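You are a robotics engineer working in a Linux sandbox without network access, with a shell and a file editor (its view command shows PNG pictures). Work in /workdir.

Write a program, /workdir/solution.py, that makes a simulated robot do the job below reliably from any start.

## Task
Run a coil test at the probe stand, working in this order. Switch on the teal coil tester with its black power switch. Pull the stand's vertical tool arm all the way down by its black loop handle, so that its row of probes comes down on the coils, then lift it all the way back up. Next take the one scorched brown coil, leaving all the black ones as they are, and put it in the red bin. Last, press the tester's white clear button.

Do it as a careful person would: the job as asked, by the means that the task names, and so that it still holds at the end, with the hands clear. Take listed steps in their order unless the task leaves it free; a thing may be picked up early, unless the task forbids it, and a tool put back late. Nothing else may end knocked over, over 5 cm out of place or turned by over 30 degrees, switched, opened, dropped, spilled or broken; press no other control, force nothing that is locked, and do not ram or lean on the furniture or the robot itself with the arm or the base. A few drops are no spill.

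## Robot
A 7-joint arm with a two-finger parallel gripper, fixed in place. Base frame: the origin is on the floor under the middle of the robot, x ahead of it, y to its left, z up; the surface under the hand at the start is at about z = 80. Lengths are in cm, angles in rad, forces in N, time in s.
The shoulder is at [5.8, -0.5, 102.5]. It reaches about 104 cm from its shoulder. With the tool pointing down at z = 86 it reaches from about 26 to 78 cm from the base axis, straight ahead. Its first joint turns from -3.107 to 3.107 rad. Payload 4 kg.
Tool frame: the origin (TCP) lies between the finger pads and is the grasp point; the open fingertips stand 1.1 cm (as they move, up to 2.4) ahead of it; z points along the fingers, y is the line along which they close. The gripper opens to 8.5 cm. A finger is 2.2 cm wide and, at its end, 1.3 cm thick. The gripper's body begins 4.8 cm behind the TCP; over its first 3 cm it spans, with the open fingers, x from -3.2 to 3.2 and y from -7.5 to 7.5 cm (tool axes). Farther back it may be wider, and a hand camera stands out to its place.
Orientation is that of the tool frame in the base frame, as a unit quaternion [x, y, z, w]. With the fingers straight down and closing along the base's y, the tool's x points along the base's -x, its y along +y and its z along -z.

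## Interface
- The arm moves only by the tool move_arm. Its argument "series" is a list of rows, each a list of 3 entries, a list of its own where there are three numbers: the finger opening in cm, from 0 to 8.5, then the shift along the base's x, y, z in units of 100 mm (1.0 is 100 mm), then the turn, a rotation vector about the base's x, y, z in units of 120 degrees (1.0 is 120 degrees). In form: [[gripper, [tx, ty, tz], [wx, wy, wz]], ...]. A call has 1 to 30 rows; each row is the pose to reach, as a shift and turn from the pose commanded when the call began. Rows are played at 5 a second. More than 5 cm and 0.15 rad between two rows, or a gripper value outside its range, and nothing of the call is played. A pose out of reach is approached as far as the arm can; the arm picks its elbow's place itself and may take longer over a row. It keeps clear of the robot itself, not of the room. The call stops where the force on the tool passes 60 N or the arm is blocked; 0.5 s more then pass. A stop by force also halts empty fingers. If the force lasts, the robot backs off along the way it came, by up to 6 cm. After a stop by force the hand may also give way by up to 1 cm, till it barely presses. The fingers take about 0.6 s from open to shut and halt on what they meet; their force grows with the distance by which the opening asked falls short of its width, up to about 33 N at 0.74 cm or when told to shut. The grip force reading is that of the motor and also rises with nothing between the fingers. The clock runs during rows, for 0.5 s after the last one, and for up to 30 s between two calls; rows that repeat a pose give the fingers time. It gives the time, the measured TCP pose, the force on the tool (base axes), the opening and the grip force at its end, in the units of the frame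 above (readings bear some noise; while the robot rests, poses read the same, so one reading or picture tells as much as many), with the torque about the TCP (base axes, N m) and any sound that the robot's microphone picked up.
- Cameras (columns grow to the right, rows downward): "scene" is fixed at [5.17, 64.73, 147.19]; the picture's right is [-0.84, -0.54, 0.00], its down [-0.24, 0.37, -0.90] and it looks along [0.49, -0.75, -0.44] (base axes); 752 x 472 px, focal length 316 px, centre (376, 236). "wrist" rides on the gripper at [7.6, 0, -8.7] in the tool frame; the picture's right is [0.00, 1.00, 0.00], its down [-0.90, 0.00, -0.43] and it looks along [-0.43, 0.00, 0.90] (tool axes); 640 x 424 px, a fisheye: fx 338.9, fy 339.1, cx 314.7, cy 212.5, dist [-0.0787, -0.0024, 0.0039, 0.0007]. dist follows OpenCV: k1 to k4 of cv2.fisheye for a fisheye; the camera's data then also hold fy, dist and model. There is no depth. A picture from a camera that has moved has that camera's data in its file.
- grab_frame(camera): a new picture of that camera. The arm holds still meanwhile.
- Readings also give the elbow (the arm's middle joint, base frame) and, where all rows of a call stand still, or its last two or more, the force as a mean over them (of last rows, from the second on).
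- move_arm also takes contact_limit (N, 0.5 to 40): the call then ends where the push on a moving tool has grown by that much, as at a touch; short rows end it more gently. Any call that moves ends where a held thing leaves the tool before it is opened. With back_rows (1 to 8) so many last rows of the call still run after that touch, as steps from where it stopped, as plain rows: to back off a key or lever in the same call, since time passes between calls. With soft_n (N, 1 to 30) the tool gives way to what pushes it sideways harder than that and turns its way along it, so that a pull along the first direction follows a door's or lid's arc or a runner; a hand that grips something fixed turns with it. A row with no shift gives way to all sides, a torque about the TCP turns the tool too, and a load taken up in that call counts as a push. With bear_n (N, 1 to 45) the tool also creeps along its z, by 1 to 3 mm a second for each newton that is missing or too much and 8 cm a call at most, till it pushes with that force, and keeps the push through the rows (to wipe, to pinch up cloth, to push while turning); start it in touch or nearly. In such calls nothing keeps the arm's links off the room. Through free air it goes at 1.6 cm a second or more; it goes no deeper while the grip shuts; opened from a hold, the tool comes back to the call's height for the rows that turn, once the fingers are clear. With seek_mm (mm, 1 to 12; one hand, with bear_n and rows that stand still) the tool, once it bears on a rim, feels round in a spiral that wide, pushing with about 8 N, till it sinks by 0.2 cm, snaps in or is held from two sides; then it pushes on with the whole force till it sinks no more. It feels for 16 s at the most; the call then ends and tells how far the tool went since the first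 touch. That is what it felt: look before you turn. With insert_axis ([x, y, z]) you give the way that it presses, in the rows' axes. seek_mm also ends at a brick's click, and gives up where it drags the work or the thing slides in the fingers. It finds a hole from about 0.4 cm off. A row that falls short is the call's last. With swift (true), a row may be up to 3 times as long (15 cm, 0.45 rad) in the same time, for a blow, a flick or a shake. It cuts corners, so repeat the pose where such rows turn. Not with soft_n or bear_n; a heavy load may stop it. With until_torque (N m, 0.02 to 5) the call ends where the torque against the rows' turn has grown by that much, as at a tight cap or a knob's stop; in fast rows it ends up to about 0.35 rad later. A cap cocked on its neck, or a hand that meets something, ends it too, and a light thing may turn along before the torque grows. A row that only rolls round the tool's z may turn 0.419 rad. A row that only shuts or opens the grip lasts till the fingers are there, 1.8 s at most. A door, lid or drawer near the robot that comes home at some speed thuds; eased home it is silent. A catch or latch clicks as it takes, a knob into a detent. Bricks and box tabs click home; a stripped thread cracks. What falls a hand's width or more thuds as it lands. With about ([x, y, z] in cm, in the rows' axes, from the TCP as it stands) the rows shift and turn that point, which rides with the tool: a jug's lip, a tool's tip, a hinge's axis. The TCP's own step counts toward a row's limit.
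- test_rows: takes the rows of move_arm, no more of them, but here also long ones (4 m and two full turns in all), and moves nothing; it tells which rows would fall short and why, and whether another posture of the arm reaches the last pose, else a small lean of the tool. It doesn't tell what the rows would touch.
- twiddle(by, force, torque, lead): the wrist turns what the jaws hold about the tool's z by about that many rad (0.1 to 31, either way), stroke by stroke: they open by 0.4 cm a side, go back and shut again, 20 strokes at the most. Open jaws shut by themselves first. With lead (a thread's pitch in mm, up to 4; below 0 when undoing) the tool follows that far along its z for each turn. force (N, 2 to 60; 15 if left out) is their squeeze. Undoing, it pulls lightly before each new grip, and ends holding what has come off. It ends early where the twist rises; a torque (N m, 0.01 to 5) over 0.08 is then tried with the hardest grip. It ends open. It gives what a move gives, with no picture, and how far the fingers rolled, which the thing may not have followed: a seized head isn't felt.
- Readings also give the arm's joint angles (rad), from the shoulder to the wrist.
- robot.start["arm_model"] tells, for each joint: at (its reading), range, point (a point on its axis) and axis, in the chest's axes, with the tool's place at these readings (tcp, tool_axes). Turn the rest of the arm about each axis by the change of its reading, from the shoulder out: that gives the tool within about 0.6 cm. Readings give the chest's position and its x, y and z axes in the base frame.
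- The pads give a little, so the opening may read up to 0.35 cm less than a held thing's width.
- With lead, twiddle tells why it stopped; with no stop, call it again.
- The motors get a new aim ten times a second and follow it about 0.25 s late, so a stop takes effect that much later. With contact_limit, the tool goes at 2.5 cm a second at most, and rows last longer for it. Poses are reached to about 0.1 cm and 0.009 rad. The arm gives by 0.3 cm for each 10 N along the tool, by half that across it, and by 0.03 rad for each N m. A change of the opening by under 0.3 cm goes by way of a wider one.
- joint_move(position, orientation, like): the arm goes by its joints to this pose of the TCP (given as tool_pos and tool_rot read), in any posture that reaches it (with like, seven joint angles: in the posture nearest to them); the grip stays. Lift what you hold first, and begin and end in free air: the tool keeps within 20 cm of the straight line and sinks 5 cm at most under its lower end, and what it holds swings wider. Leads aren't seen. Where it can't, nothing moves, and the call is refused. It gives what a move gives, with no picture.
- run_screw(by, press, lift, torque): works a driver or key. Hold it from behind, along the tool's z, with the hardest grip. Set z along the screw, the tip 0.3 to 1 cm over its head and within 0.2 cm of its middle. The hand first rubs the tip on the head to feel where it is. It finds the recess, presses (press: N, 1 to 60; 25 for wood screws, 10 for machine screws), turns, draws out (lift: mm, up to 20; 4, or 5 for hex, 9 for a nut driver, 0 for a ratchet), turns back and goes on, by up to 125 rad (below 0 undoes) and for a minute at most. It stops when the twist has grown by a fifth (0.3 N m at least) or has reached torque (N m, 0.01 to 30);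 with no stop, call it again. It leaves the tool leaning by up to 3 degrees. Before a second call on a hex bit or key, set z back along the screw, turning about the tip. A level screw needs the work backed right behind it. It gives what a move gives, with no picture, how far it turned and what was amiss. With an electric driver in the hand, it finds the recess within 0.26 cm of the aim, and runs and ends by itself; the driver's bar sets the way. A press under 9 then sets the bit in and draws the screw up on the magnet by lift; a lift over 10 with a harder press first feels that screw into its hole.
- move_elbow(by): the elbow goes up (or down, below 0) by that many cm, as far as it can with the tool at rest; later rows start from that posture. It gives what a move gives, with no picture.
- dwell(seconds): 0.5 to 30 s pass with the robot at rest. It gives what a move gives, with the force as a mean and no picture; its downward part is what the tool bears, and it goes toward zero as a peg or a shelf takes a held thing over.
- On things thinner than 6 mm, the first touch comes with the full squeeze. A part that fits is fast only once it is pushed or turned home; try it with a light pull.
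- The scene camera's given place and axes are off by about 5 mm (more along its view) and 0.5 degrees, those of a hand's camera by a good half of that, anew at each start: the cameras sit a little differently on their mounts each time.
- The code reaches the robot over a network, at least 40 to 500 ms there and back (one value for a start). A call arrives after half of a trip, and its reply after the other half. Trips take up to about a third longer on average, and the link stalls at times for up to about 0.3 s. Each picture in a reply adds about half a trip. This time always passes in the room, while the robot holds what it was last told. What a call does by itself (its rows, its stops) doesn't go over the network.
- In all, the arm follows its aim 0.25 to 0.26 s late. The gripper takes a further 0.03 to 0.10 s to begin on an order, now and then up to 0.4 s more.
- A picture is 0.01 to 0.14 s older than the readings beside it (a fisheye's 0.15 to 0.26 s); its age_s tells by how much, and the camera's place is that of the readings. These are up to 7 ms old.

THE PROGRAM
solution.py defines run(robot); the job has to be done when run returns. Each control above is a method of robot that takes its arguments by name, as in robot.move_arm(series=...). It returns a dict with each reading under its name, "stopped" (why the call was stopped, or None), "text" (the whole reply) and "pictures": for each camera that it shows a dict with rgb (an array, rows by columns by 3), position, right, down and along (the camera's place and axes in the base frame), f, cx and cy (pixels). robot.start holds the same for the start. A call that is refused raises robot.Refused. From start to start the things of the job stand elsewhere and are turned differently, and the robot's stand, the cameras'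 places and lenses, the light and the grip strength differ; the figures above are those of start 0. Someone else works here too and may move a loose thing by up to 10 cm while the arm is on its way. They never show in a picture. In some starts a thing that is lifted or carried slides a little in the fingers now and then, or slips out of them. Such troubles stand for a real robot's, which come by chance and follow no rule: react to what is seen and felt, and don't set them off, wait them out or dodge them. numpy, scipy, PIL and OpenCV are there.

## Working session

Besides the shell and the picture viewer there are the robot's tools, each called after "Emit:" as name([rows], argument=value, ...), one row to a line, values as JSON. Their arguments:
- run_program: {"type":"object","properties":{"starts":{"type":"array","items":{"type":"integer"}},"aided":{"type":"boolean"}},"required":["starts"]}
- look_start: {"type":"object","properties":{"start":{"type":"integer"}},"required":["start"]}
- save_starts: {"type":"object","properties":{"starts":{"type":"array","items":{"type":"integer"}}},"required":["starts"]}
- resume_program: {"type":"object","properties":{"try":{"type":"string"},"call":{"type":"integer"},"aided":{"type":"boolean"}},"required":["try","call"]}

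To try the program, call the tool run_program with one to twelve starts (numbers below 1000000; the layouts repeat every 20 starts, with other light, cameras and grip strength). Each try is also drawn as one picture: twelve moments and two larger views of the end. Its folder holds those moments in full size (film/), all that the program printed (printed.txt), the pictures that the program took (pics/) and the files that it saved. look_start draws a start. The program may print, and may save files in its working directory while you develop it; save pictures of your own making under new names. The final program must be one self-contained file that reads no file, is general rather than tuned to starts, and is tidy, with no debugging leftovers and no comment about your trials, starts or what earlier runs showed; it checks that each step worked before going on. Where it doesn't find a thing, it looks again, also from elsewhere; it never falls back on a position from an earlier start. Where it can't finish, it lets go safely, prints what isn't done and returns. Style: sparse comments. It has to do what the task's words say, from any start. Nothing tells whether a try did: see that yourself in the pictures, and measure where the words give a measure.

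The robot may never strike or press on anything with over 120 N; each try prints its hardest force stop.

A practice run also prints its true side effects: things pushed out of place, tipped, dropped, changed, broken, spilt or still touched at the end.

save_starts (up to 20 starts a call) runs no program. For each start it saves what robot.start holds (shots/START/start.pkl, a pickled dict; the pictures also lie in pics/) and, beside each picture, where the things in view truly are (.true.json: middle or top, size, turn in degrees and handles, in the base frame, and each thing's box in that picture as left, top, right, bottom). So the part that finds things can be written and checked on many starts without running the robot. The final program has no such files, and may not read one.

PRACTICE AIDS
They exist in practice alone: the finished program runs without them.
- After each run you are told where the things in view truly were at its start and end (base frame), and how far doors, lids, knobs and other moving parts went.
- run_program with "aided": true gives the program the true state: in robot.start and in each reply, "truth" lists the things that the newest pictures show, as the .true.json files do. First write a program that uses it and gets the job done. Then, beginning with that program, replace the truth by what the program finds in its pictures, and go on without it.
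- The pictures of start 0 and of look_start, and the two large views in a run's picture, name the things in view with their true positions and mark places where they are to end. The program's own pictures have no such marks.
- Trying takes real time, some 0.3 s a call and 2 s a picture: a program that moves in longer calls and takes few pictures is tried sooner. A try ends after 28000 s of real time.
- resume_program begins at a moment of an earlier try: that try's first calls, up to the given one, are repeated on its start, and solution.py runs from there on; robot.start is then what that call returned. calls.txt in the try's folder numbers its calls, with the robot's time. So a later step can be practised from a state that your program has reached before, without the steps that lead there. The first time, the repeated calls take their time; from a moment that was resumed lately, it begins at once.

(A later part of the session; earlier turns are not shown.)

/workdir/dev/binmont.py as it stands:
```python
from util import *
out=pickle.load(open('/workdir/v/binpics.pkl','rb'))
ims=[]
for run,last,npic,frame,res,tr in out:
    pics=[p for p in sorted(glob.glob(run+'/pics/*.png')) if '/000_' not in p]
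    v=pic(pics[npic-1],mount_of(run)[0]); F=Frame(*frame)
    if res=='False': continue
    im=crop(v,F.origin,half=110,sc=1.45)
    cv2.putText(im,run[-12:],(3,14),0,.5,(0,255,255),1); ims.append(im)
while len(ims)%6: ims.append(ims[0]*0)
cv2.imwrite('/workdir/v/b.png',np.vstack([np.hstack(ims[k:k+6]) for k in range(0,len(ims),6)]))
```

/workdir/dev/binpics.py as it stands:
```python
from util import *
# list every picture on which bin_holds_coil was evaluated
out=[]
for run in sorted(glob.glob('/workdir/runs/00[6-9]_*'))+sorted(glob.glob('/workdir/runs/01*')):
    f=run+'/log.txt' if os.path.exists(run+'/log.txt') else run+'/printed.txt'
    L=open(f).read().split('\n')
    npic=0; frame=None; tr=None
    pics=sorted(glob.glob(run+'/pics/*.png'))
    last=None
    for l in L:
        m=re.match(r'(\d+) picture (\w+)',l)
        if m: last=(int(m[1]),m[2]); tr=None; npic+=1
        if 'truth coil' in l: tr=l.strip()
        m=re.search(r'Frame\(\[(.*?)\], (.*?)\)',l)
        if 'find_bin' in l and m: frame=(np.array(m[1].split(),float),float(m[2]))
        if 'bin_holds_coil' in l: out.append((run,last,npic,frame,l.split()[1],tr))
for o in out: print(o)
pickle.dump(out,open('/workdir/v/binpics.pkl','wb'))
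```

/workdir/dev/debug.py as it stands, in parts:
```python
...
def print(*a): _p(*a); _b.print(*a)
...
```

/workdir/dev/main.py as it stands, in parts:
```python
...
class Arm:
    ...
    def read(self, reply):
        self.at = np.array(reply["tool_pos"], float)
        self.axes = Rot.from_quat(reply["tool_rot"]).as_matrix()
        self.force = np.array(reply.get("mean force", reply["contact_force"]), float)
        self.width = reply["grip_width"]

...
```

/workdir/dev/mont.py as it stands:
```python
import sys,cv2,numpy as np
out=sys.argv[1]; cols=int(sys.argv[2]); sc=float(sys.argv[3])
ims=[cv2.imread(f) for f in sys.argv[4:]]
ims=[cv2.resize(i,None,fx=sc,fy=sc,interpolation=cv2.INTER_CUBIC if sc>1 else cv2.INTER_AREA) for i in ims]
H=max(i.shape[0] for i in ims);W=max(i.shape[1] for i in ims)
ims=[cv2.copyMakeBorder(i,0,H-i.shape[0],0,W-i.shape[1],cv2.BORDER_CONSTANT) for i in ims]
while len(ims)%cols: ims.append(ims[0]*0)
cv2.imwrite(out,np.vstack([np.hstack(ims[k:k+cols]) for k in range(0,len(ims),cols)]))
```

Emit:
run_program(starts=[400,401,403,404,405,408,409,412,413,416,417,419], aided=true)

```text
start 400: the program ran to its end; ended at 177 s after 103 calls; force stops 0; side effects: none; picture: runs/010_start400/film.png
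truly, at the start (base frame, cm): tester power switch middle [61.2, 16.5, 88.1], turned to 0.0 degrees (shut 0.0, open 90.0); vertical tool arm middle [67.8, -17.9, 119.8], slid to 0.0 (shut 0.0, open 11.4); coil part middle [67.8, -24.9, 94.2], turned -90.0 degrees; reject bin middle [33.9, -50.0, 82.5], turned 78.0 degrees; tester clear button middle [61.2, 7.5, 87.1], slid to -0.0 (shut 0.0, open 0.4)
truly, at the end (base frame, cm): tester power switch middle [61.2, 16.5, 88.1], turned to 90.0 degrees (shut 0.0, open 90.0); vertical tool arm middle [67.8, -17.9, 119.8], slid to 0.0 (shut 0.0, open 11.4); coil part middle [36.2, -48.8, 81.1], turned -97.0 degrees; reject bin middle [33.9, -50.0, 82.5], turned 78.0 degrees; tester clear button middle [61.2, 7.5, 87.1], slid to -0.0 (shut 0.0, open 0.4); fourth test probe middle [68.4, -12.7, 108.0], slid to -0.0 (shut 0.0, open 0.6); fifth test probe middle [68.4, -16.9, 108.0], slid to -0.0 (shut 0.0, open 0.6); sixth test probe middle [68.4, -18.8, 108.0], slid to -0.0 (shut 0.0, open 0.6)
truly, parts that move: tester power switch turns from 0 (shut) to 90 (open) degrees: 0 at the start, 0 to 90 on the way, 90 at the end; vertical tool arm slides from 0 (shut) to 114 (open) mm: 0 at the start, 0 to 114 on the way, 0 at the end; tester clear button slides from 0 (shut) to 4 (open) mm: -0 at the start, -0 to 4 on the way, -0 at the end; second test probe slides from 0 (shut) to 6 (open) mm: -0 at the start, -0 to 3 on the way, -0 at the end; third test probe slides from 0 (shut) to 6 (open) mm: -0 at the start, -0 to 3.7 on the way, -0 at the end; fourth test probe slides from 0 (shut) to 6 (open) mm: -0 at the start, -0 to 3.9 on the way, -0 at the end; infeed speed switch turns from 0 (shut) to 90 (open) degrees: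 0 at the start, 0 to 0 on the way, 0 at the end; infeed stop button slides from 0 (shut) to 4 (open) mm: -0 at the start, -0 to -0 on the way, -0 at the end
TEST DROP after row 13
64 [49.72, -26.7, 101.91] test drop
76 [48.22, -32.8, 83.04] stopped in row 9: the force on the tool changed by as much as was asked; the commanded pose now lies on the ro
The coil test is done.

start 401: the program ran to its end; ended at 137 s after 80 calls; force stops 0; side effects: none; picture: runs/010_start401/film.png
truly, at the start (base frame, cm): tester power switch middle [69.1, -31.6, 88.1], turned to 0.0 degrees (shut 0.0, open 90.0); vertical tool arm middle [49.5, -60.6, 119.8], slid to 0.0 (shut 0.0, open 11.4); coil part middle [44.5, -65.6, 94.2], turned -135.0 degrees; reject bin middle [25.7, -55.0, 82.5], turned 125.0 degrees; tester clear button middle [62.7, -38.0, 87.1], slid to -0.0 (shut 0.0, open 0.4)
truly, at the end (base frame, cm): tester power switch middle [69.1, -31.6, 88.1], turned to 90.0 degrees (shut 0.0, open 90.0); vertical tool arm middle [49.5, -60.6, 119.8], slid to 0.0 (shut 0.0, open 11.4); coil part middle [20.8, -56.0, 83.4], turned 93.0 degrees; reject bin middle [25.7, -55.0, 82.5], turned 125.0 degrees; tester clear button middle [62.7, -38.0, 87.1], slid to -0.0 (shut 0.0, open 0.4)
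truly, parts that move: tester power switch turns from 0 (shut) to 90 (open) degrees: 0 at the start, 0 to 90 on the way, 90 at the end; vertical tool arm slides from 0 (shut) to 114 (open) mm: 0 at the start, 0 to 114 on the way, 0 at the end; tester clear button slides from 0 (shut) to 4 (open) mm: -0 at the start, -0 to 4 on the way, -0 at the end; first test probe slides from 0 (shut) to 6 (open) mm: -0 at the start, -0 to -0 on the way, -0 at the end; second test probe slides from 0 (shut) to 6 (open) mm: -0 at the start, -0 to 3 on the way, -0 at the end; third test probe slides from 0 (shut) to 6 (open) mm: -0 at the start, -0 to 3.7 on the way, -0 at the end; fourth test probe slides from 0 (shut) to 6 (open) mm: -0 at the start, -0 to 3.9 on the way, -0 at the end; infeed speed switch turns from 0 (shut) to 90 (open) degrees: 0 at the start, 0 to 0 on the way, 0 at the end
TEST DROP after row 14
66 [27.41, -51.06, 101.96] test drop
The coil test is done.

start 403: the program ran to its end; ended at 172 s after 103 calls; force stops 0; side effects: none; picture: runs/010_start403/film.png
truly, at the start (base frame, cm): tester power switch middle [71.2, 16.5, 88.1], turned to 0.0 degrees (shut 0.0, open 90.0); vertical tool arm middle [77.8, -17.9, 119.8], slid to 0.0 (shut 0.0, open 11.4); coil part middle [77.8, -24.9, 94.2], turned -90.0 degrees; reject bin middle [43.9, -58.3, 82.5], turned -91.0 degrees; tester clear button middle [71.2, 7.5, 87.1], slid to -0.0 (shut 0.0, open 0.4)
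truly, at the end (base frame, cm): tester power switch middle [71.2, 16.5, 88.1], turned to 90.0 degrees (shut 0.0, open 90.0); vertical tool arm middle [77.8, -17.9, 119.8], slid to 0.0 (shut 0.0, open 11.4); coil part middle [45.3, -56.5, 81.1], turned -90.0 degrees; reject bin middle [43.9, -58.3, 82.5], turned -91.0 degrees; tester clear button middle [71.2, 7.5, 87.1], slid to -0.0 (shut 0.0, open 0.4)
truly, parts that move: tester power switch turns from 0 (shut) to 90 (open) degrees: 0 at the start, 0 to 90 on the way, 90 at the end; vertical tool arm slides from 0 (shut) to 114 (open) mm: 0 at the start, 0 to 114 on the way, 0 at the end; tester clear button slides from 0 (shut) to 4 (open) mm: -0 at the start, -0 to 4 on the way, -0 at the end; first test probe slides from 0 (shut) to 6 (open) mm: -0 at the start, -0 to -0 on the way, -0 at the end; second test probe slides from 0 (shut) to 6 (open) mm: -0 at the start, -0 to 3 on the way, -0 at the end; third test probe slides from 0 (shut) to 6 (open) mm: -0 at the start, -0 to 3.7 on the way, -0 at the end; infeed speed switch turns from 0 (shut) to 90 (open) degrees: 0 at the start, 0 to 0 on the way, 0 at the end; infeed stop button slides from 0 (shut) to 4 (open) mm: -0 at the start, -0 to -0 on the way, -0 at the end
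TEST DROP after row 5
66 [75.51, -26.95, 100.71] test drop
The coil test is done.

start 404: the program ran to its end; ended at 180 s after 101 calls; force stops 0; side effects: none; picture: runs/010_start404/film.png
truly, at the start (base frame, cm): tester power switch middle [58.5, -42.2, 88.1], turned to 0.0 degrees (shut 0.0, open 90.0); vertical tool arm middle [38.9, -71.2, 119.8], slid to 0.0 (shut 0.0, open 11.4); coil part middle [33.9, -76.2, 94.2], turned -135.0 degrees; reject bin middle [22.0, -33.6, 82.5], turned -111.0 degrees; tester clear button middle [52.1, -48.6, 87.1], slid to -0.0 (shut 0.0, open 0.4)
truly, at the end (base frame, cm): tester power switch middle [58.5, -42.2, 88.1], turned to 90.0 degrees (shut 0.0, open 90.0); vertical tool arm middle [38.9, -71.2, 119.8], slid to -0.0 (shut 0.0, open 11.4); coil part middle [23.8, -32.4, 81.1], turned -111.0 degrees; reject bin middle [22.0, -33.6, 82.5], turned -111.0 degrees; tester clear button middle [52.1, -48.6, 87.1], slid to -0.0 (shut 0.0, open 0.4)
truly, parts that move: tester power switch turns from 0 (shut) to 90 (open) degrees: 0 at the start, 0 to 90 on the way, 90 at the end; vertical tool arm slides from 0 (shut) to 114 (open) mm: 0 at the start, 0 to 114 on the way, -0 at the end; tester clear button slides from 0 (shut) to 4 (open) mm: -0 at the start, -0 to 4 on the way, -0 at the end; first test probe slides from 0 (shut) to 6 (open) mm: -0 at the start, -0 to -0 on the way, -0 at the end; second test probe slides from 0 (shut) to 6 (open) mm: -0 at the start, -0 to 3 on the way, -0 at the end; third test probe slides from 0 (shut) to 6 (open) mm: -0 at the start, -0 to 3.7 on the way, -0 at the end; fourth test probe slides from 0 (shut) to 6 (open) mm: -0 at the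 start, -0 to 3.9 on the way, -0 at the end; fifth test probe slides from 0 (shut) to 6 (open) mm: -0 at the start, -0 to 3.8 on the way, -0 at the end
TEST DROP after row 4
64 [30.86, -75.68, 100.24] test drop
The coil test is done.

start 405: the program ran to its end; ended at 188 s after 105 calls; force stops 0; side effects: none; picture: runs/010_start405/film.png
truly, at the start (base frame, cm): tester power switch middle [61.2, 11.5, 88.1], turned to 0.0 degrees (shut 0.0, open 90.0); vertical tool arm middle [67.8, -22.9, 119.8], slid to 0.0 (shut 0.0, open 11.4); coil part middle [67.8, -29.9, 94.2], turned -90.0 degrees; reject bin middle [37.1, -44.4, 82.5], turned 134.0 degrees; tester clear button middle [61.2, 2.5, 87.1], slid to -0.0 (shut 0.0, open 0.4)
truly, at the end (base frame, cm): tester power switch middle [61.2, 11.5, 88.1], turned to 90.0 degrees (shut 0.0, open 90.0); vertical tool arm middle [67.8, -22.9, 119.8], slid to 0.0 (shut 0.0, open 11.4); coil part middle [37.2, -47.1, 81.1], turned 134.0 degrees; reject bin middle [37.1, -44.4, 82.5], turned 134.0 degrees; tester clear button middle [61.2, 2.5, 87.1], slid to -0.0 (shut 0.0, open 0.4); fifth test probe middle [68.4, -21.9, 108.0], slid to -0.0 (shut 0.0, open 0.6); sixth test probe middle [68.4, -23.8, 108.0], slid to -0.0 (shut 0.0, open 0.6)
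truly, parts that move: tester power switch turns from 0 (shut) to 90 (open) degrees: 0 at the start, 0 to 90 on the way, 90 at the end; vertical tool arm slides from 0 (shut) to 114 (open) mm: 0 at the start, 0 to 114 on the way, 0 at the end; tester clear button slides from 0 (shut) to 4 (open) mm: -0 at the start, -0 to 4 on the way, -0 at the end; infeed speed switch turns from 0 (shut) to 90 (open) degrees: 0 at the start, 0 to 0 on the way, 0 at the end; first test probe slides from 0 (shut) to 6 (open) mm: -0 at the start, -0 to -0 on the way, -0 at the end; second test probe slides from 0 (shut) to 6 (open) mm: -0 at the start, -0 to 3 on the way, -0 at the end; third test probe slides from 0 (shut) to 6 (open) mm: -0 at the start, -0 to 3.7 on the way, -0 at the end; fourth test probe slides from 0 (shut) to 6 (open) mm: -0 at the start, -0 to 3.9 on the way, -0 at the end
TEST DROP after row 18
65 [43.54, -35.04, 101.65] test drop
81 [44.52, -18.36, 83.02] stopped in row 9: the force on the tool changed by as much as was asked; the commanded pose now lies on the ro
The coil test is done.

start 408: the program ran to its end; ended at 149 s after 77 calls; force stops 0; side effects: none; picture: runs/010_start408/film.png
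truly, at the start (base frame, cm): tester power switch middle [54.9, -38.7, 88.1], turned to 0.0 degrees (shut 0.0, open 90.0); vertical tool arm middle [35.3, -67.7, 119.8], slid to 0.0 (shut 0.0, open 11.4); coil part middle [30.3, -72.6, 94.2], turned -135.0 degrees; reject bin middle [13.0, -58.6, 82.5], turned 16.0 degrees; tester clear button middle [48.6, -45.0, 87.1], slid to -0.0 (shut 0.0, open 0.4)
truly, at the end (base frame, cm): tester power switch middle [54.9, -38.7, 88.1], turned to 90.0 degrees (shut 0.0, open 90.0); vertical tool arm middle [35.3, -67.7, 119.8], slid to 0.0 (shut 0.0, open 11.4); coil part middle [14.0, -60.9, 81.1], turned -160.0 degrees; reject bin middle [13.0, -58.6, 82.5], turned 16.0 degrees; tester clear button middle [48.6, -45.0, 87.1], slid to -0.0 (shut 0.0, open 0.4)
truly, parts that move: tester power switch turns from 0 (shut) to 90 (open) degrees: 0 at the start, 0 to 90 on the way, 90 at the end; vertical tool arm slides from 0 (shut) to 114 (open) mm: 0 at the start, 0 to 114 on the way, 0 at the end; tester clear button slides from 0 (shut) to 4 (open) mm: -0 at the start, -0 to 4 on the way, -0 at the end; infeed speed switch turns from 0 (shut) to 90 (open) degrees: 0 at the start, 0 to 0 on the way, 0 at the end; first test probe slides from 0 (shut) to 6 (open) mm: -0 at the start, -0 to -0 on the way, -0 at the end; second test probe slides from 0 (shut) to 6 (open) mm: -0 at the start, -0 to 3 on the way, -0 at the end; third test probe slides from 0 (shut) to 6 (open) mm: -0 at the start, -0 to 3.7 on the way, -0 at the end; fourth test probe slides from 0 (shut) to 6 (open) mm: -0 at the start, -0 to 3.9 on the way, -0 at the end
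TEST DROP after row 23
63 [13.34, -59.3, 101.69] test drop
The coil test is done.

start 409: the program ran to its end; ended at 133 s after 80 calls; force stops 0; side effects: none; picture: runs/010_start409/film.png
truly, at the start (base frame, cm): tester power switch middle [62.0, -38.7, 88.1], turned to 0.0 degrees (shut 0.0, open 90.0); vertical tool arm middle [42.4, -67.7, 119.8], slid to 0.0 (shut 0.0, open 11.4); coil part middle [37.4, -72.6, 94.2], turned -135.0 degrees; reject bin middle [16.6, -62.8, 82.5], turned -64.0 degrees; tester clear button middle [55.7, -45.0, 87.1], slid to -0.0 (shut 0.0, open 0.4)
truly, at the end (base frame, cm): tester power switch middle [62.0, -38.7, 88.1], turned to 89.9 degrees (shut 0.0, open 90.0); vertical tool arm middle [42.4, -67.7, 119.8], slid to 0.0 (shut 0.0, open 11.4); coil part middle [15.5, -61.6, 81.1], turned 125.0 degrees; reject bin middle [16.4, -62.9, 82.5], turned -64.0 degrees; tester clear button middle [55.7, -45.0, 87.1], slid to -0.0 (shut 0.0, open 0.4)
truly, parts that move: tester power switch turns from 0 (shut) to 90 (open) degrees: 0 at the start, 0 to 90 on the way, 89.9 at the end; vertical tool arm slides from 0 (shut) to 114 (open) mm: 0 at the start, 0 to 114 on the way, 0 at the end; tester clear button slides from 0 (shut) to 4 (open) mm: -0 at the start, -0 to 4 on the way, -0 at the end; fifth test probe slides from 0 (shut) to 6 (open) mm: -0 at the start, -0 to 3.8 on the way, -0 at the end; sixth test probe slides from 0 (shut) to 6 (open) mm: -0 at the start, -0 to 3.8 on the way, -0 at the end; second test probe slides from 0 (shut) to 6 (open) mm: -0 at the start, -0 to 3 on the way, -0 at the end; third test probe slides from 0 (shut) to 6 (open) mm: -0 at the start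, -0 to 3.7 on the way, -0 at the end; fourth test probe slides from 0 (shut) to 6 (open) mm: -0 at the start, -0 to 3.9 on the way, -0 at the end
TEST DROP after row 17
65 [19.03, -59.58, 101.91] test drop
The coil test is done.

start 412: the program ran to its end; ended at 230 s after 121 calls; force stops 0; side effects: none; picture: runs/010_start412/film.png
truly, at the start (base frame, cm): tester power switch middle [47.9, -38.7, 88.1], turned to 0.0 degrees (shut 0.0, open 90.0); vertical tool arm middle [28.2, -67.7, 119.8], slid to 0.0 (shut 0.0, open 11.4); coil part middle [23.2, -72.6, 94.2], turned -135.0 degrees; reject bin middle [8.9, -40.6, 82.5], turned -144.0 degrees; tester clear button middle [41.5, -45.0, 87.1], slid to -0.0 (shut 0.0, open 0.4); fifth test probe middle [29.4, -67.4, 108.0], slid to -0.0 (shut 0.0, open 0.6); sixth test probe middle [28.0, -68.7, 108.0], slid to -0.0 (shut 0.0, open 0.6); seventh test probe middle [25.1, -71.7, 108.0], slid to -0.0 (shut 0.0, open 0.6); eighth test probe middle [23.7, -73.0, 108.0], slid to -0.0 (shut 0.0, open 0.6)
truly, at the end (base frame, cm): tester power switch middle [47.9, -38.7, 88.1], turned to 90.0 degrees (shut 0.0, open 90.0); vertical tool arm middle [28.2, -67.7, 119.8], slid to -0.0 (shut 0.0, open 11.4); coil part middle [12.2, -42.1, 81.1], turned -139.0 degrees; reject bin middle [8.9, -40.6, 82.5], turned -144.0 degrees; tester clear button middle [41.5, -45.0, 87.1], slid to -0.0 (shut 0.0, open 0.4)
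truly, parts that move: tester power switch turns from 0 (shut) to 90 (open) degrees: 0 at the start, 0 to 90 on the way, 90 at the end; vertical tool arm slides from 0 (shut) to 114 (open) mm: 0 at the start, 0 to 114 on the way, -0 at the end; tester clear button slides from 0 (shut) to 4 (open) mm: -0 at the start, -0 to 4 on the way, -0 at the end; fifth test probe slides from 0 (shut) to 6 (open) mm: -0 at the start, -0 to 3.8 on the way, -0 at the end; sixth test probe slides from 0 (shut) to 6 (open) mm: -0 at the start, -0 to 3.8 on the way, -0 at the end; seventh test probe slides from 0 (shut) to 6 (open) mm: -0 at the start, -0 to -0 on the way, -0 at the end; eighth test probe slides from 0 (shut) to 6 (open) mm: -0 at the start, -0 to -0 on the way, -0 at the end; second test probe slides from 0 (shut) to 6 (open) mm: -0 at the start, -0 to 3 on the way, -0 at the end
TEST DROP after row 12
64 [9.56, -61.88, 101.78] test drop
The coil test is done.

start 413: the program ran to its end; ended at 210 s after 101 calls; force stops 0; side effects: none; picture: runs/010_start413/film.png
truly, at the start (base frame, cm): tester power switch middle [62.0, -38.7, 88.1], turned to 0.0 degrees (shut 0.0, open 90.0); vertical tool arm middle [42.4, -67.7, 119.8], slid to 0.0 (shut 0.0, open 11.4); coil part middle [37.4, -72.6, 94.2], turned -135.0 degrees; reject bin middle [29.7, -45.8, 82.5], turned -67.0 degrees; tester clear button middle [55.7, -45.0, 87.1], slid to -0.0 (shut 0.0, open 0.4)
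truly, at the end (base frame, cm): tester power switch middle [62.0, -38.7, 88.1], turned to 90.0 degrees (shut 0.0, open 90.0); vertical tool arm middle [42.4, -67.7, 119.8], slid to 0.0 (shut 0.0, open 11.4); coil part middle [30.1, -43.3, 81.1], turned -61.0 degrees; reject bin middle [29.7, -45.8, 82.5], turned -67.0 degrees; tester clear button middle [55.7, -45.0, 87.1], slid to -0.0 (shut 0.0, open 0.4)
truly, parts that move: tester power switch turns from 0 (shut) to 90 (open) degrees: 0 at the start, 0 to 90 on the way, 90 at the end; vertical tool arm slides from 0 (shut) to 114 (open) mm: 0 at the start, 0 to 114 on the way, 0 at the end; tester clear button slides from 0 (shut) to 4 (open) mm: -0 at the start, -0 to 4 on the way, -0 at the end; first test probe slides from 0 (shut) to 6 (open) mm: -0 at the start, -0 to -0 on the way, -0 at the end; second test probe slides from 0 (shut) to 6 (open) mm: -0 at the start, -0 to 3 on the way, -0 at the end; third test probe slides from 0 (shut) to 6 (open) mm: -0 at the start, -0 to 3.7 on the way, -0 at the end; fourth test probe slides from 0 (shut) to 6 (open) mm: -0 at the start, -0 to 3.9 on the way, -0 at the end; infeed speed switch turns from 0 (shut) to 90 (open) degrees: 0 at the start, 0 to 0 on the way, 0 at the end
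TEST DROP after row 6
65 [34.43, -72.44, 101.12] test drop
The coil test is done.

start 416: the program ran to its end; ended at 173 s after 105 calls; force stops 0; side effects: none; picture: runs/010_start416/film.png
truly, at the start (base frame, cm): tester power switch middle [62.0, -38.7, 88.1], turned to 0.0 degrees (shut 0.0, open 90.0); vertical tool arm middle [42.4, -67.7, 119.8], slid to 0.0 (shut 0.0, open 11.4); coil part middle [37.4, -72.6, 94.2], turned -135.0 degrees; reject bin middle [13.1, -42.9, 82.5], turned 166.0 degrees; tester clear button middle [55.7, -45.0, 87.1], slid to -0.0 (shut 0.0, open 0.4)
truly, at the end (base frame, cm): tester power switch middle [62.0, -38.7, 88.1], turned to 90.0 degrees (shut 0.0, open 90.0); vertical tool arm middle [42.4, -67.7, 119.8], slid to -0.0 (shut 0.0, open 11.4); coil part middle [11.8, -41.4, 81.1], turned -6.0 degrees; reject bin middle [13.1, -42.9, 82.5], turned 166.0 degrees; tester clear button middle [55.7, -45.0, 87.1], slid to -0.0 (shut 0.0, open 0.4)
truly, parts that move: tester power switch turns from 0 (shut) to 90 (open) degrees: 0 at the start, 0 to 90 on the way, 90 at the end; vertical tool arm slides from 0 (shut) to 114 (open) mm: 0 at the start, 0 to 114 on the way, -0 at the end; tester clear button slides from 0 (shut) to 4 (open) mm: -0 at the start, -0 to 4 on the way, -0 at the end; first test probe slides from 0 (shut) to 6 (open) mm: -0 at the start, -0 to -0 on the way, -0 at the end; second test probe slides from 0 (shut) to 6 (open) mm: -0 at the start, -0 to 3 on the way, -0 at the end; third test probe slides from 0 (shut) to 6 (open) mm: -0 at the start, -0 to 3.7 on the way, -0 at the end; fourth test probe slides from 0 (shut) to 6 (open) mm: -0 at the start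, -0 to 3.9 on the way, -0 at the end; infeed speed switch turns from 0 (shut) to 90 (open) degrees: 0 at the start, 0 to 0 on the way, 0 at the end
TEST DROP after row 9
64 [28.98, -66.98, 101.5] test drop
The coil test is done.

start 417: the program ran to its end; ended at 144 s after 79 calls; force stops 0; side effects: none; picture: runs/010_start417/film.png
truly, at the start (base frame, cm): tester power switch middle [54.9, -38.7, 88.1], turned to 0.0 degrees (shut 0.0, open 90.0); vertical tool arm middle [35.3, -67.7, 119.8], slid to 0.0 (shut 0.0, open 11.4); coil part middle [30.3, -72.6, 94.2], turned -135.0 degrees; reject bin middle [4.5, -54.4, 82.5], turned 103.0 degrees; tester clear button middle [48.6, -45.0, 87.1], slid to -0.0 (shut 0.0, open 0.4); fifth test probe middle [36.5, -67.3, 108.0], slid to -0.0 (shut 0.0, open 0.6)
truly, at the end (base frame, cm): tester power switch middle [54.9, -38.7, 88.1], turned to 89.9 degrees (shut 0.0, open 90.0); vertical tool arm middle [35.3, -67.7, 119.8], slid to 0.0 (shut 0.0, open 11.4); coil part middle [0.7, -54.8, 81.1], turned -172.0 degrees; reject bin middle [4.5, -54.4, 82.5], turned 103.0 degrees; tester clear button middle [48.6, -45.0, 87.1], slid to -0.0 (shut 0.0, open 0.4)
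truly, parts that move: tester power switch turns from 0 (shut) to 90 (open) degrees: 0 at the start, 0 to 90 on the way, 89.9 at the end; vertical tool arm slides from 0 (shut) to 114 (open) mm: 0 at the start, 0 to 114 on the way, 0 at the end; tester clear button slides from 0 (shut) to 4 (open) mm: -0 at the start, -0 to 4 on the way, -0 at the end; fifth test probe slides from 0 (shut) to 6 (open) mm: -0 at the start, -0 to 3.8 on the way, -0 at the end; sixth test probe slides from 0 (shut) to 6 (open) mm: -0 at the start, -0 to 3.8 on the way, -0 at the end; second test probe slides from 0 (shut) to 6 (open) mm: -0 at the start, -0 to 3 on the way, -0 at the end; third test probe slides from 0 (shut) to 6 (open) mm: -0 at the start, -0 to 3.7 on the way, -0 at the end; fourth test probe slides from 0 (shut) to 6 (open) mm: -0 at the start, -0 to 3.9 on the way, -0 at the end
TEST DROP after row 20
66 [8.56, -56.67, 101.57] test drop
The coil test is done.

start 419: the program ran to its end; ended at 202 s after 100 calls; force stops 0; side effects: none; picture: runs/010_start419/film.png
truly, at the start (base frame, cm): tester power switch middle [66.2, 11.5, 88.1], turned to 0.0 degrees (shut 0.0, open 90.0); vertical tool arm middle [72.8, -22.9, 119.8], slid to 0.0 (shut 0.0, open 11.4); coil part middle [72.8, -29.9, 94.2], turned -90.0 degrees; reject bin middle [51.4, -60.2, 82.5], turned -27.0 degrees; tester clear button middle [66.2, 2.5, 87.1], slid to -0.0 (shut 0.0, open 0.4)
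truly, at the end (base frame, cm): tester power switch middle [66.2, 11.5, 88.1], turned to 90.0 degrees (shut 0.0, open 90.0); vertical tool arm middle [72.8, -22.9, 119.8], slid to 0.0 (shut 0.0, open 11.4); coil part middle [51.8, -63.6, 82.7], turned 35.0 degrees; reject bin middle [51.5, -60.2, 82.5], turned -27.0 degrees; tester clear button middle [66.2, 2.5, 87.1], slid to -0.0 (shut 0.0, open 0.4)
truly, parts that move: tester power switch turns from 0 (shut) to 90 (open) degrees: 0 at the start, 0 to 90 on the way, 90 at the end; vertical tool arm slides from 0 (shut) to 114 (open) mm: 0 at the start, 0 to 114 on the way, 0 at the end; tester clear button slides from 0 (shut) to 4 (open) mm: -0 at the start, -0 to 4 on the way, -0 at the end; second test probe slides from 0 (shut) to 6 (open) mm: -0 at the start, -0 to 3 on the way, -0 at the end; third test probe slides from 0 (shut) to 6 (open) mm: -0 at the start, -0 to 3.7 on the way, -0 at the end; fourth test probe slides from 0 (shut) to 6 (open) mm: -0 at the start, -0 to 3.9 on the way, -0 at the end; infeed speed switch turns from 0 (shut) to 90 (open) degrees: 0 at the start, 0 to 0 on the way, 0 at the end; infeed stop button slides from 0 (shut) to 4 (open) mm: -0 at the start, -0 to -0 on the way, -0 at the end
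TEST DROP after row 23
65 [48.73, -51.4, 101.23] test drop
85 [51.12, -59.57, 87.57] stopped in row 8: the force on the tool changed by as much as was asked; the commanded pose now lies on the ro
The coil test is done.
```

```bash
cd /workdir/dev && python3 binpics.py >/dev/null && sed -i "s/if res=='False': continue/if res=='False' or sys.argv[1] not in run: continue/; s/sc=1.45/sc=1.2/" binmont.py && python3 binmont.py 010_ && cd .. && for s in 412; do echo == $s; grep -v "reject bin" runs/010_start$s/log.txt | sed -n '/test drop/,$p' | sed 's/ q \[[^]]*\]//; s/(blob.*//' | grep -v "picture\|find_rings\|find_bin\|holds" | awk '!(/truth/ && $0==p){print} /truth/{p=$0}' | cut -c1-130 | sed -n '2,34p'; done; grep -B3 -A8 "^85 " runs/010_start419/log.txt | grep -v "reject bin"| sed 's/ q \[[^]]*\]//' | cut -c1-130
```

```text
== 412
65 t129.0 4 [7.37, -59.82, 104.43] [ 35. -36. -45.] F [-0.1, 0.6, 0.1] w 0.01 
66 t132.3 12 [9.23, -41.38, 101.7] [ -0.   0. -65.] F [0.2, 0.5, 0.3] w 0.01 
      truth coil part [-10.6, -78.4, 82.3] 41.0 90
68 t135.3 7 [13.4, -58.78, 101.53] [  0.  -5. -67.] F [0.3, -0.6, 0.3] w 0.01 
70 t137.5 5 [5.1, -62.09, 101.7] [  0.  -5. -66.] F [-0.4, 0.1, -0.1] w 0.01 
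72 t140.5 7 [-5.15, -70.55, 99.31] [ -6. -24. -82.] F [-0.5, -0.3, -0.2] w 0.01 
74 t142.8 5 [-14.27, -71.42, 100.71] [ -6. -24. -82.] F [-0.2, -0.2, -0.2] w 0.01 
    find_coil ring([-12.04 -79.54  80.42] miss 0.02 dir 37 
    plan_grasp ([-11.53 -22.18  37.55], 3.63, None) [0.3s]
76 t148.2 19 [-10.21, -76.04, 90.4] [-12. -22.  38.] F [0.2, 0.2, -0.0] w 3.58 
    seen_again ring([-12.03 -79.62  80.34] miss 0.03 dir 38 
78 t150.4 4 [-10.96, -77.91, 86.29] [-12. -22.  38.] F [-0.1, -0.5, -0.4] w 3.58 
    seen_again ring([-12.03 -79.64  80.31] miss 0.03 dir 39 
80 t153.5 9 [-11.63, -79.29, 83.09] [-12. -22.  38.] F [-0.1, -0.4, -0.6] w 3.58 
81 t155.5 4 [-11.65, -79.36, 83.49] [-12. -22.  38.] F [-0.1, 0.3, 3.2] w 0.19 
82 t157.5 4 [-11.68, -79.27, 83.07] [-12. -22.  38.] F [0.1, -0.2, 1.0] w 3.6 
83 t159.4 5 [-10.88, -77.71, 86.68] [-12. -22.  38.] F [-0.2, 0.1, 0.2] w 3.6 
84 t164.2 20 [9.31, -41.26, 101.7] [  0.  -0. -65.] F [-0.2, 0.8, 0.4] w 3.6 
      truth coil part [-12.0, -76.1, 80.7] -55.0 84
86 t168.2 11 [-5.22, -70.42, 99.37] [ -5. -24. -82.] F [0.1, -0.3, -0.1] w 3.6 
88 t170.5 5 [-14.15, -71.41, 100.66] [ -5. -24. -82.] F [-0.2, -0.2, -0.0] w 3.6 
    find_coil ring([-12.49 -78.9   80.81] miss 0.02 dir -139 
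    plan_grasp ([-11.68 -22.1   47.14], 3.33, None) [0.3s]
90 t176.2 20 [-10.5, -75.47, 90.23] [-12. -22.  47.] F [0.2, 0.3, 0.8] w 3.28 
91 t177.2 1 [-10.49, -75.48, 90.28] [-12. -22.  47.] F [-0.2, 0.0, -0.3] w 3.28 
    seen_again ring([-12.45 -78.82  80.9 ] miss 0.03 dir -140 
93 t179.3 4 [-11.31, -77.16, 86.07] [-12. -22.  47.] F [-0.2, -0.2, -0.3] w 3.28 
    seen_again ring([-12.46 -78.82  80.9 ] miss 0.03 dir -141 
95 t182.3 9 [-12.14, -78.32, 82.91] [-12. -22.  47.] F [0.5, -0.6, 0.5] w 3.28 
96 t184.3 4 [-12.13, -78.33, 82.99] [-12. -22.  47.] F [0.3, -0.1, 0.4] w 0.63 
97 t186.6 7 [-12.65, -77.9, 86.39] [-12. -22.  47.] F [0.7, 0.1, -0.5] w 0.63 
98 t188.9 7 [-12.65, -77.74, 102.13] [-12. -22.  47.] F [-0.1, -0.1, -0.6] w 0.63 
99 t193.8 20 [9.1, -41.16, 101.71] [ -0.   0. -65.] F [-0.1, -0.6, 0.1] w 0.63 
      truth coil part [54.0, -59.5, 92.0] 148.0 68
    find_bin (0.84, Frame([ 51.3  -60.2   79.97], 62.0)) [0.3s]
85 t173.5 9 [51.12, -59.57, 87.57] [  8. -19.  57.] F [0.3, -0.7, 1.0] w 0.7 STOP stopped in row 8: the force on the tool changed 
86 picture wrist
      truth coil part [54.1, -59.5, 85.9] 149.0 69
    find_bin (0.66, Frame([ 51.5  -60.2   79.97], 62.0)) [0.2s]
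87 t176.0 4 [51.13, -59.58, 87.58] [  7. -18.  57.] F [-0.0, 0.0, 0.0] w 2.69 
88 t177.6 4 [51.12, -59.32, 93.79] [  7. -18.  57.] F [-0.6, 0.3, 0.2] w 2.69 
89 t181.5 15 [48.65, -56.15, 101.12] [  9. -11. -33.] F [-0.1, -0.0, 0.5] w 2.69 
90 picture wrist
```

View /workdir/v/b.png

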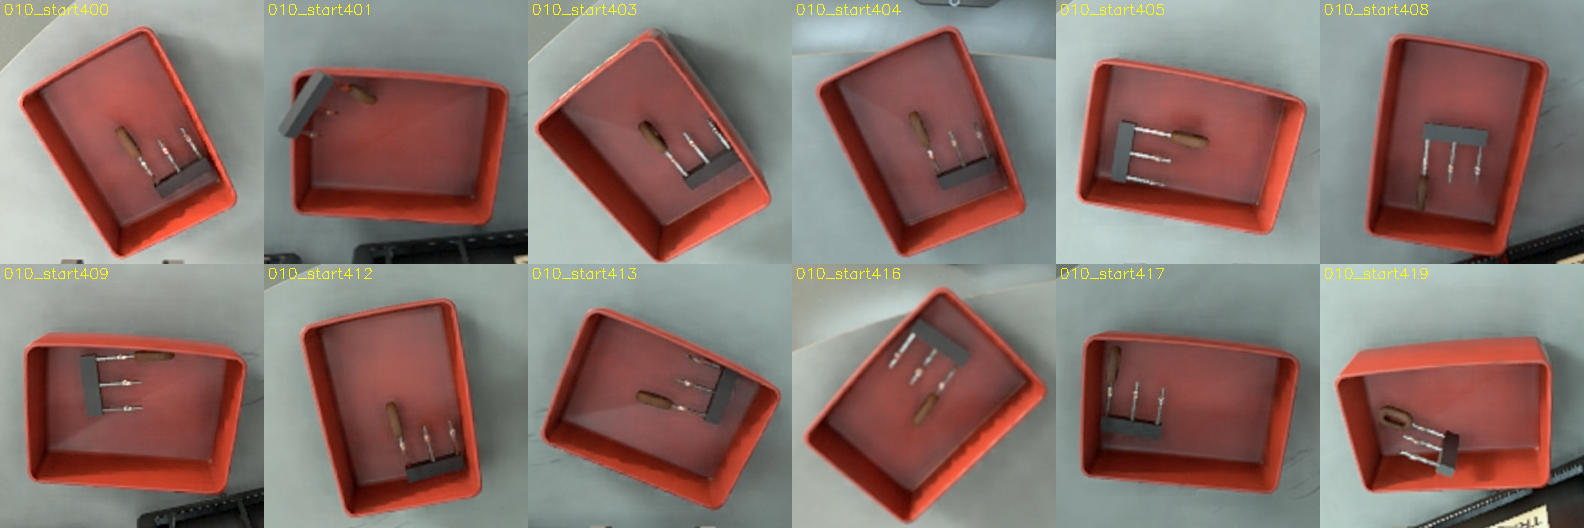

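```bash
cd /workdir && cat > dev/scan.py <<'EOF'
import glob,re,sys,numpy as np,collections
other=collections.Counter()
for run in sorted(sum((glob.glob(f'/workdir/runs/{p}*') for p in sys.argv[1:]),[])):
    try: T=open(run+'/log.txt').read()
    except: continue
    Q=np.array([eval(q) for q in re.findall(r' q (\[.*?\])',T)]); F=np.array([eval(q) for q in re.findall(r' F (\[.*?\])',T)])
    g=lambda p:[float(x) for x in re.findall(p,T)]
    for l in T.split('\n'):
        m=re.search(r' q \[.*?\] *(.*)',l)
        if m and m[1]: other[re.sub(r'[\d.]+','N',m[1])[:70]]+=1
    print(run[13:],'tester',g(r'find_tester \(([\d.]+)'),'fit',g(r'fit_tester.*, ([\d.]+)\) '),'knob',re.findall(r'knob_turn (\S+)',T),'handle',min(g(r'find_handle.*\), ([\d.]+)\)')),'bin0',g(r'find_bin \(([\d.]+)')[:2],'q7 %.2f'%abs(Q[:,6]).max(),'q6 %.2f'%abs(Q[:,5]).max(),'q4 %.2f'%abs(Q[:,3]).max(),'F %.0f'%np.linalg.norm(F,axis=1).max(), 'chg',re.findall(r'display_changed (\S)',T))
print(other)
EOF
python3 dev/scan.py 008 009 010 | sed "s/'//g" | cut -c1-170
```

```text
/008_start10112 tester [0.85] fit [0.27] knob [0.00, 94.00] handle 0.74 bin0 [0.32, 1.13] q7 2.53 q6 1.86 q4 2.11 F 21 chg [T]
/008_start11214 tester [0.56, 0.67, 0.76] fit [0.11] knob [0.00, 90.00] handle 0.68 bin0 [1.05, 0.9] q7 2.82 q6 1.72 q4 1.88 F 21 chg [T]
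/008_start1208 tester [0.83] fit [0.11] knob [0.00, 94.00] handle 0.71 bin0 [1.11, 0.92] q7 2.80 q6 1.72 q4 1.94 F 21 chg [T]
/008_start12319 tester [0.81] fit [0.06] knob [0.00, 94.00] handle 0.69 bin0 [1.01, 0.94] q7 2.95 q6 1.74 q4 2.01 F 17 chg [T]
/008_start2313 tester [0.8] fit [0.11] knob [0.00, 94.00] handle 0.69 bin0 [1.08, 0.91] q7 2.75 q6 1.72 q4 1.87 F 17 chg [T]
/008_start3416 tester [0.79] fit [0.14] knob [2.00, 96.00] handle 0.62 bin0 [1.11, 0.89] q7 2.74 q6 1.71 q4 1.88 F 18 chg [T]
/008_start4517 tester [0.84] fit [0.1] knob [0.00, 90.00] handle 0.69 bin0 [0.23, 1.12] q7 2.31 q6 1.86 q4 1.98 F 19 chg [T]
/008_start5601 tester [0.57, 0.85] fit [0.12] knob [0.00, 94.00] handle 0.68 bin0 [1.01, 0.89] q7 2.99 q6 1.76 q4 2.06 F 20 chg [T]
/008_start6704 tester [0.82] fit [0.13] knob [2.00, 96.00] handle 0.67 bin0 [1.12, 0.89] q7 2.83 q6 1.73 q4 1.96 F 19 chg [T]
/008_start7805 tester [0.71, 0.75] fit [0.07] knob [0.00, 92.00] handle 0.72 bin0 [1.1, 0.89] q7 3.01 q6 1.75 q4 2.13 F 23 chg [T]
/008_start8906 tester [0.84] fit [0.06] knob [-2.00, 90.00] handle 0.74 bin0 [1.12, 0.84] q7 2.83 q6 1.72 q4 1.96 F 19 chg [T]
/008_start9009 tester [0.83] fit [0.1] knob [2.00, 96.00] handle 0.69 bin0 [1.12, 0.9] q7 2.84 q6 1.72 q4 1.87 F 17 chg [T]
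/009_start300 tester [0.63, 0.71] fit [0.12] knob [0.00, 96.00] handle 0.68 bin0 [1.08, 1.1] q7 2.95 q6 1.74 q4 2.16 F 18 chg [T]
/009_start301 tester [0.74] fit [0.19] knob [2.00, 96.00] handle 0.64 bin0 [1.08, 1.12] q7 2.60 q6 1.85 q4 2.00 F 20 chg [T]
/009_start302 tester [0.83] fit [0.14] knob [2.00, 92.00] handle 0.69 bin0 [1.12, 1.11] q7 2.78 q6 1.72 q4 1.79 F 21 chg [T]
/009_start303 tester [0.61, 0.76] fit [0.19] knob [-2.00, 100.00] handle 0.69 bin0 [1.01, 1.11] q7 2.90 q6 1.78 q4 1.98 F 17 chg [T]
/009_start306 tester [0.83] fit [0.12] knob [0.00, 90.00] handle 0.72 bin0 [1.1, 1.11] q7 2.91 q6 1.74 q4 1.96 F 20 chg [T]
/009_start307 tester [0.84] fit [0.12] knob [0.00, 92.00] handle 0.68 bin0 [1.12, 1.13] q7 2.96 q6 1.75 q4 2.10 F 20 chg [T]
/009_start310 tester [0.83] fit [0.13] knob [0.00, 94.00] handle 0.66 bin0 [1.07, 1.12] q7 2.82 q6 1.72 q4 1.94 F 19 chg [T]
/009_start311 tester [0.71] fit [0.14] knob [-2.00, 92.00] handle 0.69 bin0 [1.0, 1.09] q7 2.55 q6 1.83 q4 2.01 F 19 chg [T]
/009_start314 tester [0.65, 0.72] fit [0.1] knob [2.00, 96.00] handle 0.7 bin0 [1.07, 1.12] q7 2.82 q6 1.72 q4 1.89 F 21 chg [T]
/009_start315 tester [0.79] fit [0.13] knob [2.00, 98.00] handle 0.71 bin0 [1.08, 1.12] q7 2.94 q6 1.76 q4 2.11 F 16 chg [T]
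/009_start318 tester [0.69, 0.62, 0.82] fit [0.11] knob [2.00, 94.00] handle 0.72 bin0 [0.3, 1.12] q7 3.01 q6 1.76 q4 2.27 F 21 chg [T]
/009_start319 tester [0.56, 0.7, 0.79] fit [0.11] knob [2.00, 90.00] handle 0.71 bin0 [1.1, 1.11] q7 2.82 q6 1.73 q4 1.99 F 20 chg [T]
/010_start400 tester [0.8] fit [0.11] knob [2.00, 90.00] handle 0.62 bin0 [1.04, 1.11] q7 3.07 q6 1.78 q4 2.17 F 24 chg [T]
/010_start401 tester [0.59, 0.84] fit [0.18] knob [2.00, 98.00] handle 0.71 bin0 [1.04, 1.07] q7 3.01 q6 1.77 q4 2.09 F 21 chg [T]
/010_start403 tester [0.55, 0.67, 0.8] fit [0.09] knob [0.00, 94.00] handle 0.7 bin0 [1.06, 1.12] q7 2.83 q6 1.73 q4 1.96 F 20 chg [T]
/010_start404 tester [0.78] fit [0.12] knob [2.00, 96.00] handle 0.69 bin0 [1.11, 1.12] q7 2.83 q6 1.73 q4 2.04 F 18 chg [T]
/010_start405 tester [0.71, 0.73] fit [0.11] knob [0.00, 96.00] handle 0.73 bin0 [1.1, 1.12] q7 3.03 q6 1.77 q4 2.14 F 18 chg [T]
/010_start408 tester [0.78] fit [0.09] knob [2.00, 92.00] handle 0.7 bin0 [1.09, 1.04] q7 2.46 q6 1.80 q4 1.95 F 18 chg [T]
/010_start409 tester [0.84] fit [0.08] knob [0.00, 92.00] handle 0.63 bin0 [1.12, 1.07] q7 2.77 q6 1.72 q4 1.88 F 17 chg [T]
/010_start412 tester [0.83] fit [0.16] knob [0.00, 90.00] handle 0.7 bin0 [1.14, 1.12] q7 2.59 q6 1.83 q4 2.10 F 19 chg [T]
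/010_start413 tester [0.57, 0.69, 0.79] fit [0.13] knob [2.00, 92.00] handle 0.71 bin0 [1.1, 1.14] q7 2.92 q6 1.74 q4 1.89 F 16 chg [T]
/010_start416 tester [0.58, 0.86] fit [0.22] knob [6.00, 96.00] handle 0.55 bin0 [0.61, 1.12] q7 2.92 q6 1.74 q4 1.88 F 20 chg [T]
/010_start417 tester [0.83] fit [0.14] knob [0.00, 96.00] handle 0.73 bin0 [1.11, 1.05] q7 2.76 q6 1.74 q4 1.96 F 19 chg [T]
/010_start419 tester [0.81] fit [0.1] knob [-2.00, 94.00] handle 0.71 bin0 [1.05, 1.11] q7 3.00 q6 1.78 q4 2.04 F 21 chg [T]
Counter({heard: click: 39, heard: thud: 34, STOP stopped in row N: the torque grew by the amount asked; the comman: 33, STOP test drop: 24, STOP stopped in row N: the for
```

```bash
cd /workdir && for r in 008_start7805 010_start405 009_start319 009_start318 009_start300; do echo == $r; head -12 runs/$r/log.txt | grep -v truth | sed 's/ q \[[^]]*\]//' | cut -c1-140; done; grep -h "find_tester" runs/0{07,08,09,10}*/log.txt | sed 's/\[[0-9.]*s\]//' | sort | awk '{print}' | head -32
```

```text
== 008_start7805
    match_panel (0.71, Frame([67.   7.4 86.5], -155.0)) [0.3s]
    find_tester (0.71, Frame([67.   7.4 86.5], -155.0)) [0.3s]
1 t3.6 13 [56.1, 4.54, 98.38] [30.  4. 27.] F [0.4, 0.4, -0.4] w 8.53 
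2 picture wrist
    match_panel (0.32, Frame([70.2 11.4 86.5], -149.0)) [0.2s]
    match_panel (0.75, Frame([61.   6.2 86.5], 0.0)) [0.3s]
    find_tester (0.75, Frame([61.   6.2 86.5], 0.0)) [0.3s]
3 t6.0 4 [50.32, 3.37, 98.23] [30.  4. 27.] F [-0.7, 0.2, -0.1] w 8.53 
4 picture wrist
    match_panel (0.72, Frame([61.2  6.8 86.5], 1.5)) [0.2s]
    read_labels [0, 1, 2] [0.0s]
5 t8.7 6 [58.55, 5.79, 96.55] [ 8.  1. 32.] F [0.1, 0.2, 0.2] w 8.53 
== 010_start405
    match_panel (0.71, Frame([66.4  7.  86.5], -155.0)) [0.3s]
    find_tester (0.71, Frame([66.4  7.  86.5], -155.0)) [0.3s]
1 t3.6 13 [55.41, 4.4, 98.18] [30.  3. 27.] F [0.7, 0.0, -0.5] w 8.54 
2 picture wrist
    match_panel (0.29, Frame([69.6 11.  86.5], -149.0)) [0.2s]
    match_panel (0.73, Frame([60.6  6.6 86.5], 0.0)) [0.2s]
    find_tester (0.73, Frame([60.6  6.6 86.5], 0.0)) [0.2s]
3 t5.9 4 [49.66, 3.83, 98.39] [30.  4. 28.] F [-0.5, 0.1, 0.1] w 8.54 
4 picture wrist
== 009_start319
    match_panel (0.56, Frame([76.4  1.6 86.5], 120.0)) [0.3s]
    find_tester (0.56, Frame([76.4  1.6 86.5], 120.0)) [0.4s]
    match_panel (0.70, Frame([65.2  8.  86.5], -5.0)) [0.3s]
    find_tester (0.70, Frame([65.2  8.  86.5], -5.0)) [0.3s]
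1 t3.0 8 [27.88, -25.26, 127.06] [ 11. -10. -23.] F [-0.0, 0.0, -0.6] w 8.49 
2 picture wrist
    match_panel (0.79, Frame([66.   7.  86.5], 0.0)) [0.3s]
    find_tester (0.79, Frame([66.   7.  86.5], 0.0)) [0.3s]
3 t7.2 15 [55.22, 4.35, 98.33] [30.  4. 27.] F [0.9, 0.4, -0.2] w 8.49 
4 picture wrist
== 009_start318
    match_panel (0.69, Frame([ 58.2 -28.   86.5], -45.0)) [0.2s]
    find_tester (0.69, Frame([ 58.2 -28.   86.5], -45.0)) [0.2s]
    match_panel (0.62, Frame([ 75.2 -30.4  86.5], -40.0)) [0.2s]
    find_tester (0.62, Frame([ 75.2 -30.4  86.5], -40.0)) [0.2s]
1 t2.4 7 [37.49, -3.08, 127.11] [15. -1. 20.] F [-0.1, 0.0, 0.3] w 8.53 
2 picture wrist
    match_panel (0.82, Frame([ 58.6 -28.   86.5], -45.0)) [0.3s]
    find_tester (0.82, Frame([ 58.6 -28.   86.5], -45.0)) [0.3s]
3 t5.9 12 [48.19, -24.1, 98.22] [ 26. -14.  -8.] F [0.8, -0.3, -0.9] w 8.53 
4 picture wrist
== 009_start300
    match_panel (0.63, Frame([59.4 12.2 86.5], -20.0)) [0.3s]
    find_tester (0.63, Frame([59.4 12.2 86.5], -20.0)) [0.3s]
    match_panel (0.71, Frame([61.6  9.8 86.5], -5.0)) [0.3s]
    find_tester (0.71, Frame([61.6  9.8 86.5], -5.0)) [0.3s]
1 t4.2 15 [50.79, 6.42, 98.19] [30.  5. 30.] F [0.5, 0.2, -0.5] w 8.53 
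2 picture wrist
    match_panel (0.74, Frame([61.  11.6 86.5], 1.0)) [0.2s]
    read_labels [0, 1, 2, 3] [0.0s]
3 t6.4 6 [58.33, 10.4, 96.46] [ 8.  1. 36.] F [0.3, 0.0, 0.2] w 8.53 
4 picture wrist
    find_tester (0.55, Frame([98.6 -3.8 86.5], -145.0)) 
    find_tester (0.56, Frame([76.4  1.6 86.5], 120.0)) 
    find_tester (0.56, Frame([93.6  1.8 86.5], 90.0)) 
    find_tester (0.57, Frame([ 66.2 -46.2  86.5], 140.0)) 
    find_tester (0.57, Frame([44.2 44.  86.5], 120.0)) 
    find_tester (0.58, Frame([ 58.8 -42.6  86.5], -45.0)) 
    find_tester (0.59, Frame([ 88.8 -41.   86.5], -170.0)) 
    find_tester (0.61, Frame([ 74.6 -37.   86.5], -115.0)) 
    find_tester (0.62, Frame([ 75.2 -30.4  86.5], -40.0)) 
    find_tester (0.63, Frame([59.4 12.2 86.5], -20.0)) 
    find_tester (0.65, Frame([ 42.8 -18.4  86.5], 160.0)) 
    find_tester (0.67, Frame([60.4  6.8 86.5], 5.0)) 
    find_tester (0.67, Frame([71.  12.2 86.5], 0.0)) 
    find_tester (0.67, Frame([72.   6.6 86.5], 0.0)) 
    find_tester (0.69, Frame([ 58.2 -28.   86.5], -45.0)) 
    find_tester (0.69, Frame([ 59.  -41.2  86.5], -45.0)) 
    find_tester (0.70, Frame([65.2  8.  86.5], -5.0)) 
    find_tester (0.71, Frame([61.6  9.8 86.5], -5.0)) 
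    find_tester (0.71, Frame([66.2  2.  86.5], 0.0)) 
    find_tester (0.71, Frame([66.4  7.  86.5], -155.0)) 
    find_tester (0.71, Frame([67.   7.4 86.5], -155.0)) 
    find_tester (0.72, Frame([71.4  6.4 86.5], -5.0)) 
    find_tester (0.73, Frame([60.6  6.6 86.5], 0.0)) 
    find_tester (0.74, Frame([ 58.8 -41.8  86.5], -45.0)) 
    find_tester (0.74, Frame([ 65.8 -35.   86.5], -45.0)) 
    find_tester (0.75, Frame([61.   6.2 86.5], 0.0)) 
    find_tester (0.76, Frame([70.6  6.6 86.5], 0.0)) 
    find_tester (0.76, Frame([73.6 13.4 86.5], 0.0)) 
    find_tester (0.78, Frame([ 52.8 -41.6  86.5], -45.0)) 
    find_tester (0.78, Frame([ 55.2 -45.6  86.5], -45.0)) 
    find_tester (0.79, Frame([ 58.8 -41.6  86.5], -45.0)) 
    find_tester (0.79, Frame([ 59.2 -42.4  86.5], -45.0)) 
```

```bash
cd /workdir && grep "find_handle" runs/010_start416/log.txt runs/010_start400/log.txt | cut -c1-120; P=($(ls runs/010_start416/pics/*wrist.png)); python3 dev/mont.py v/m.png 2 0.8 ${P[8]} ${P[9]} ${P[10]} ${P[14]}
```

```text
runs/010_start416/log.txt:    find_handle (Frame([ 37.52 -62.6  115.94], -45.2), 0.58) [0.7s]
runs/010_start416/log.txt:    find_handle (Frame([ 37.36 -62.57 115.95], -45.1), 0.55) [0.2s]
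runs/010_start416/log.txt:    find_handle (Frame([ 37.48 -62.56 115.96], -45.2), 0.57) [0.2s]
runs/010_start400/log.txt:    find_handle (Frame([ 60.42 -17.8  115.95], -0.7), 0.63) [1.0s]
runs/010_start400/log.txt:    find_handle (Frame([ 60.49 -17.79 115.96], -0.9), 0.62) [0.2s]
runs/010_start400/log.txt:    find_handle (Frame([ 60.34 -17.76 116.  ], -0.9), 0.63) [0.2s]
```

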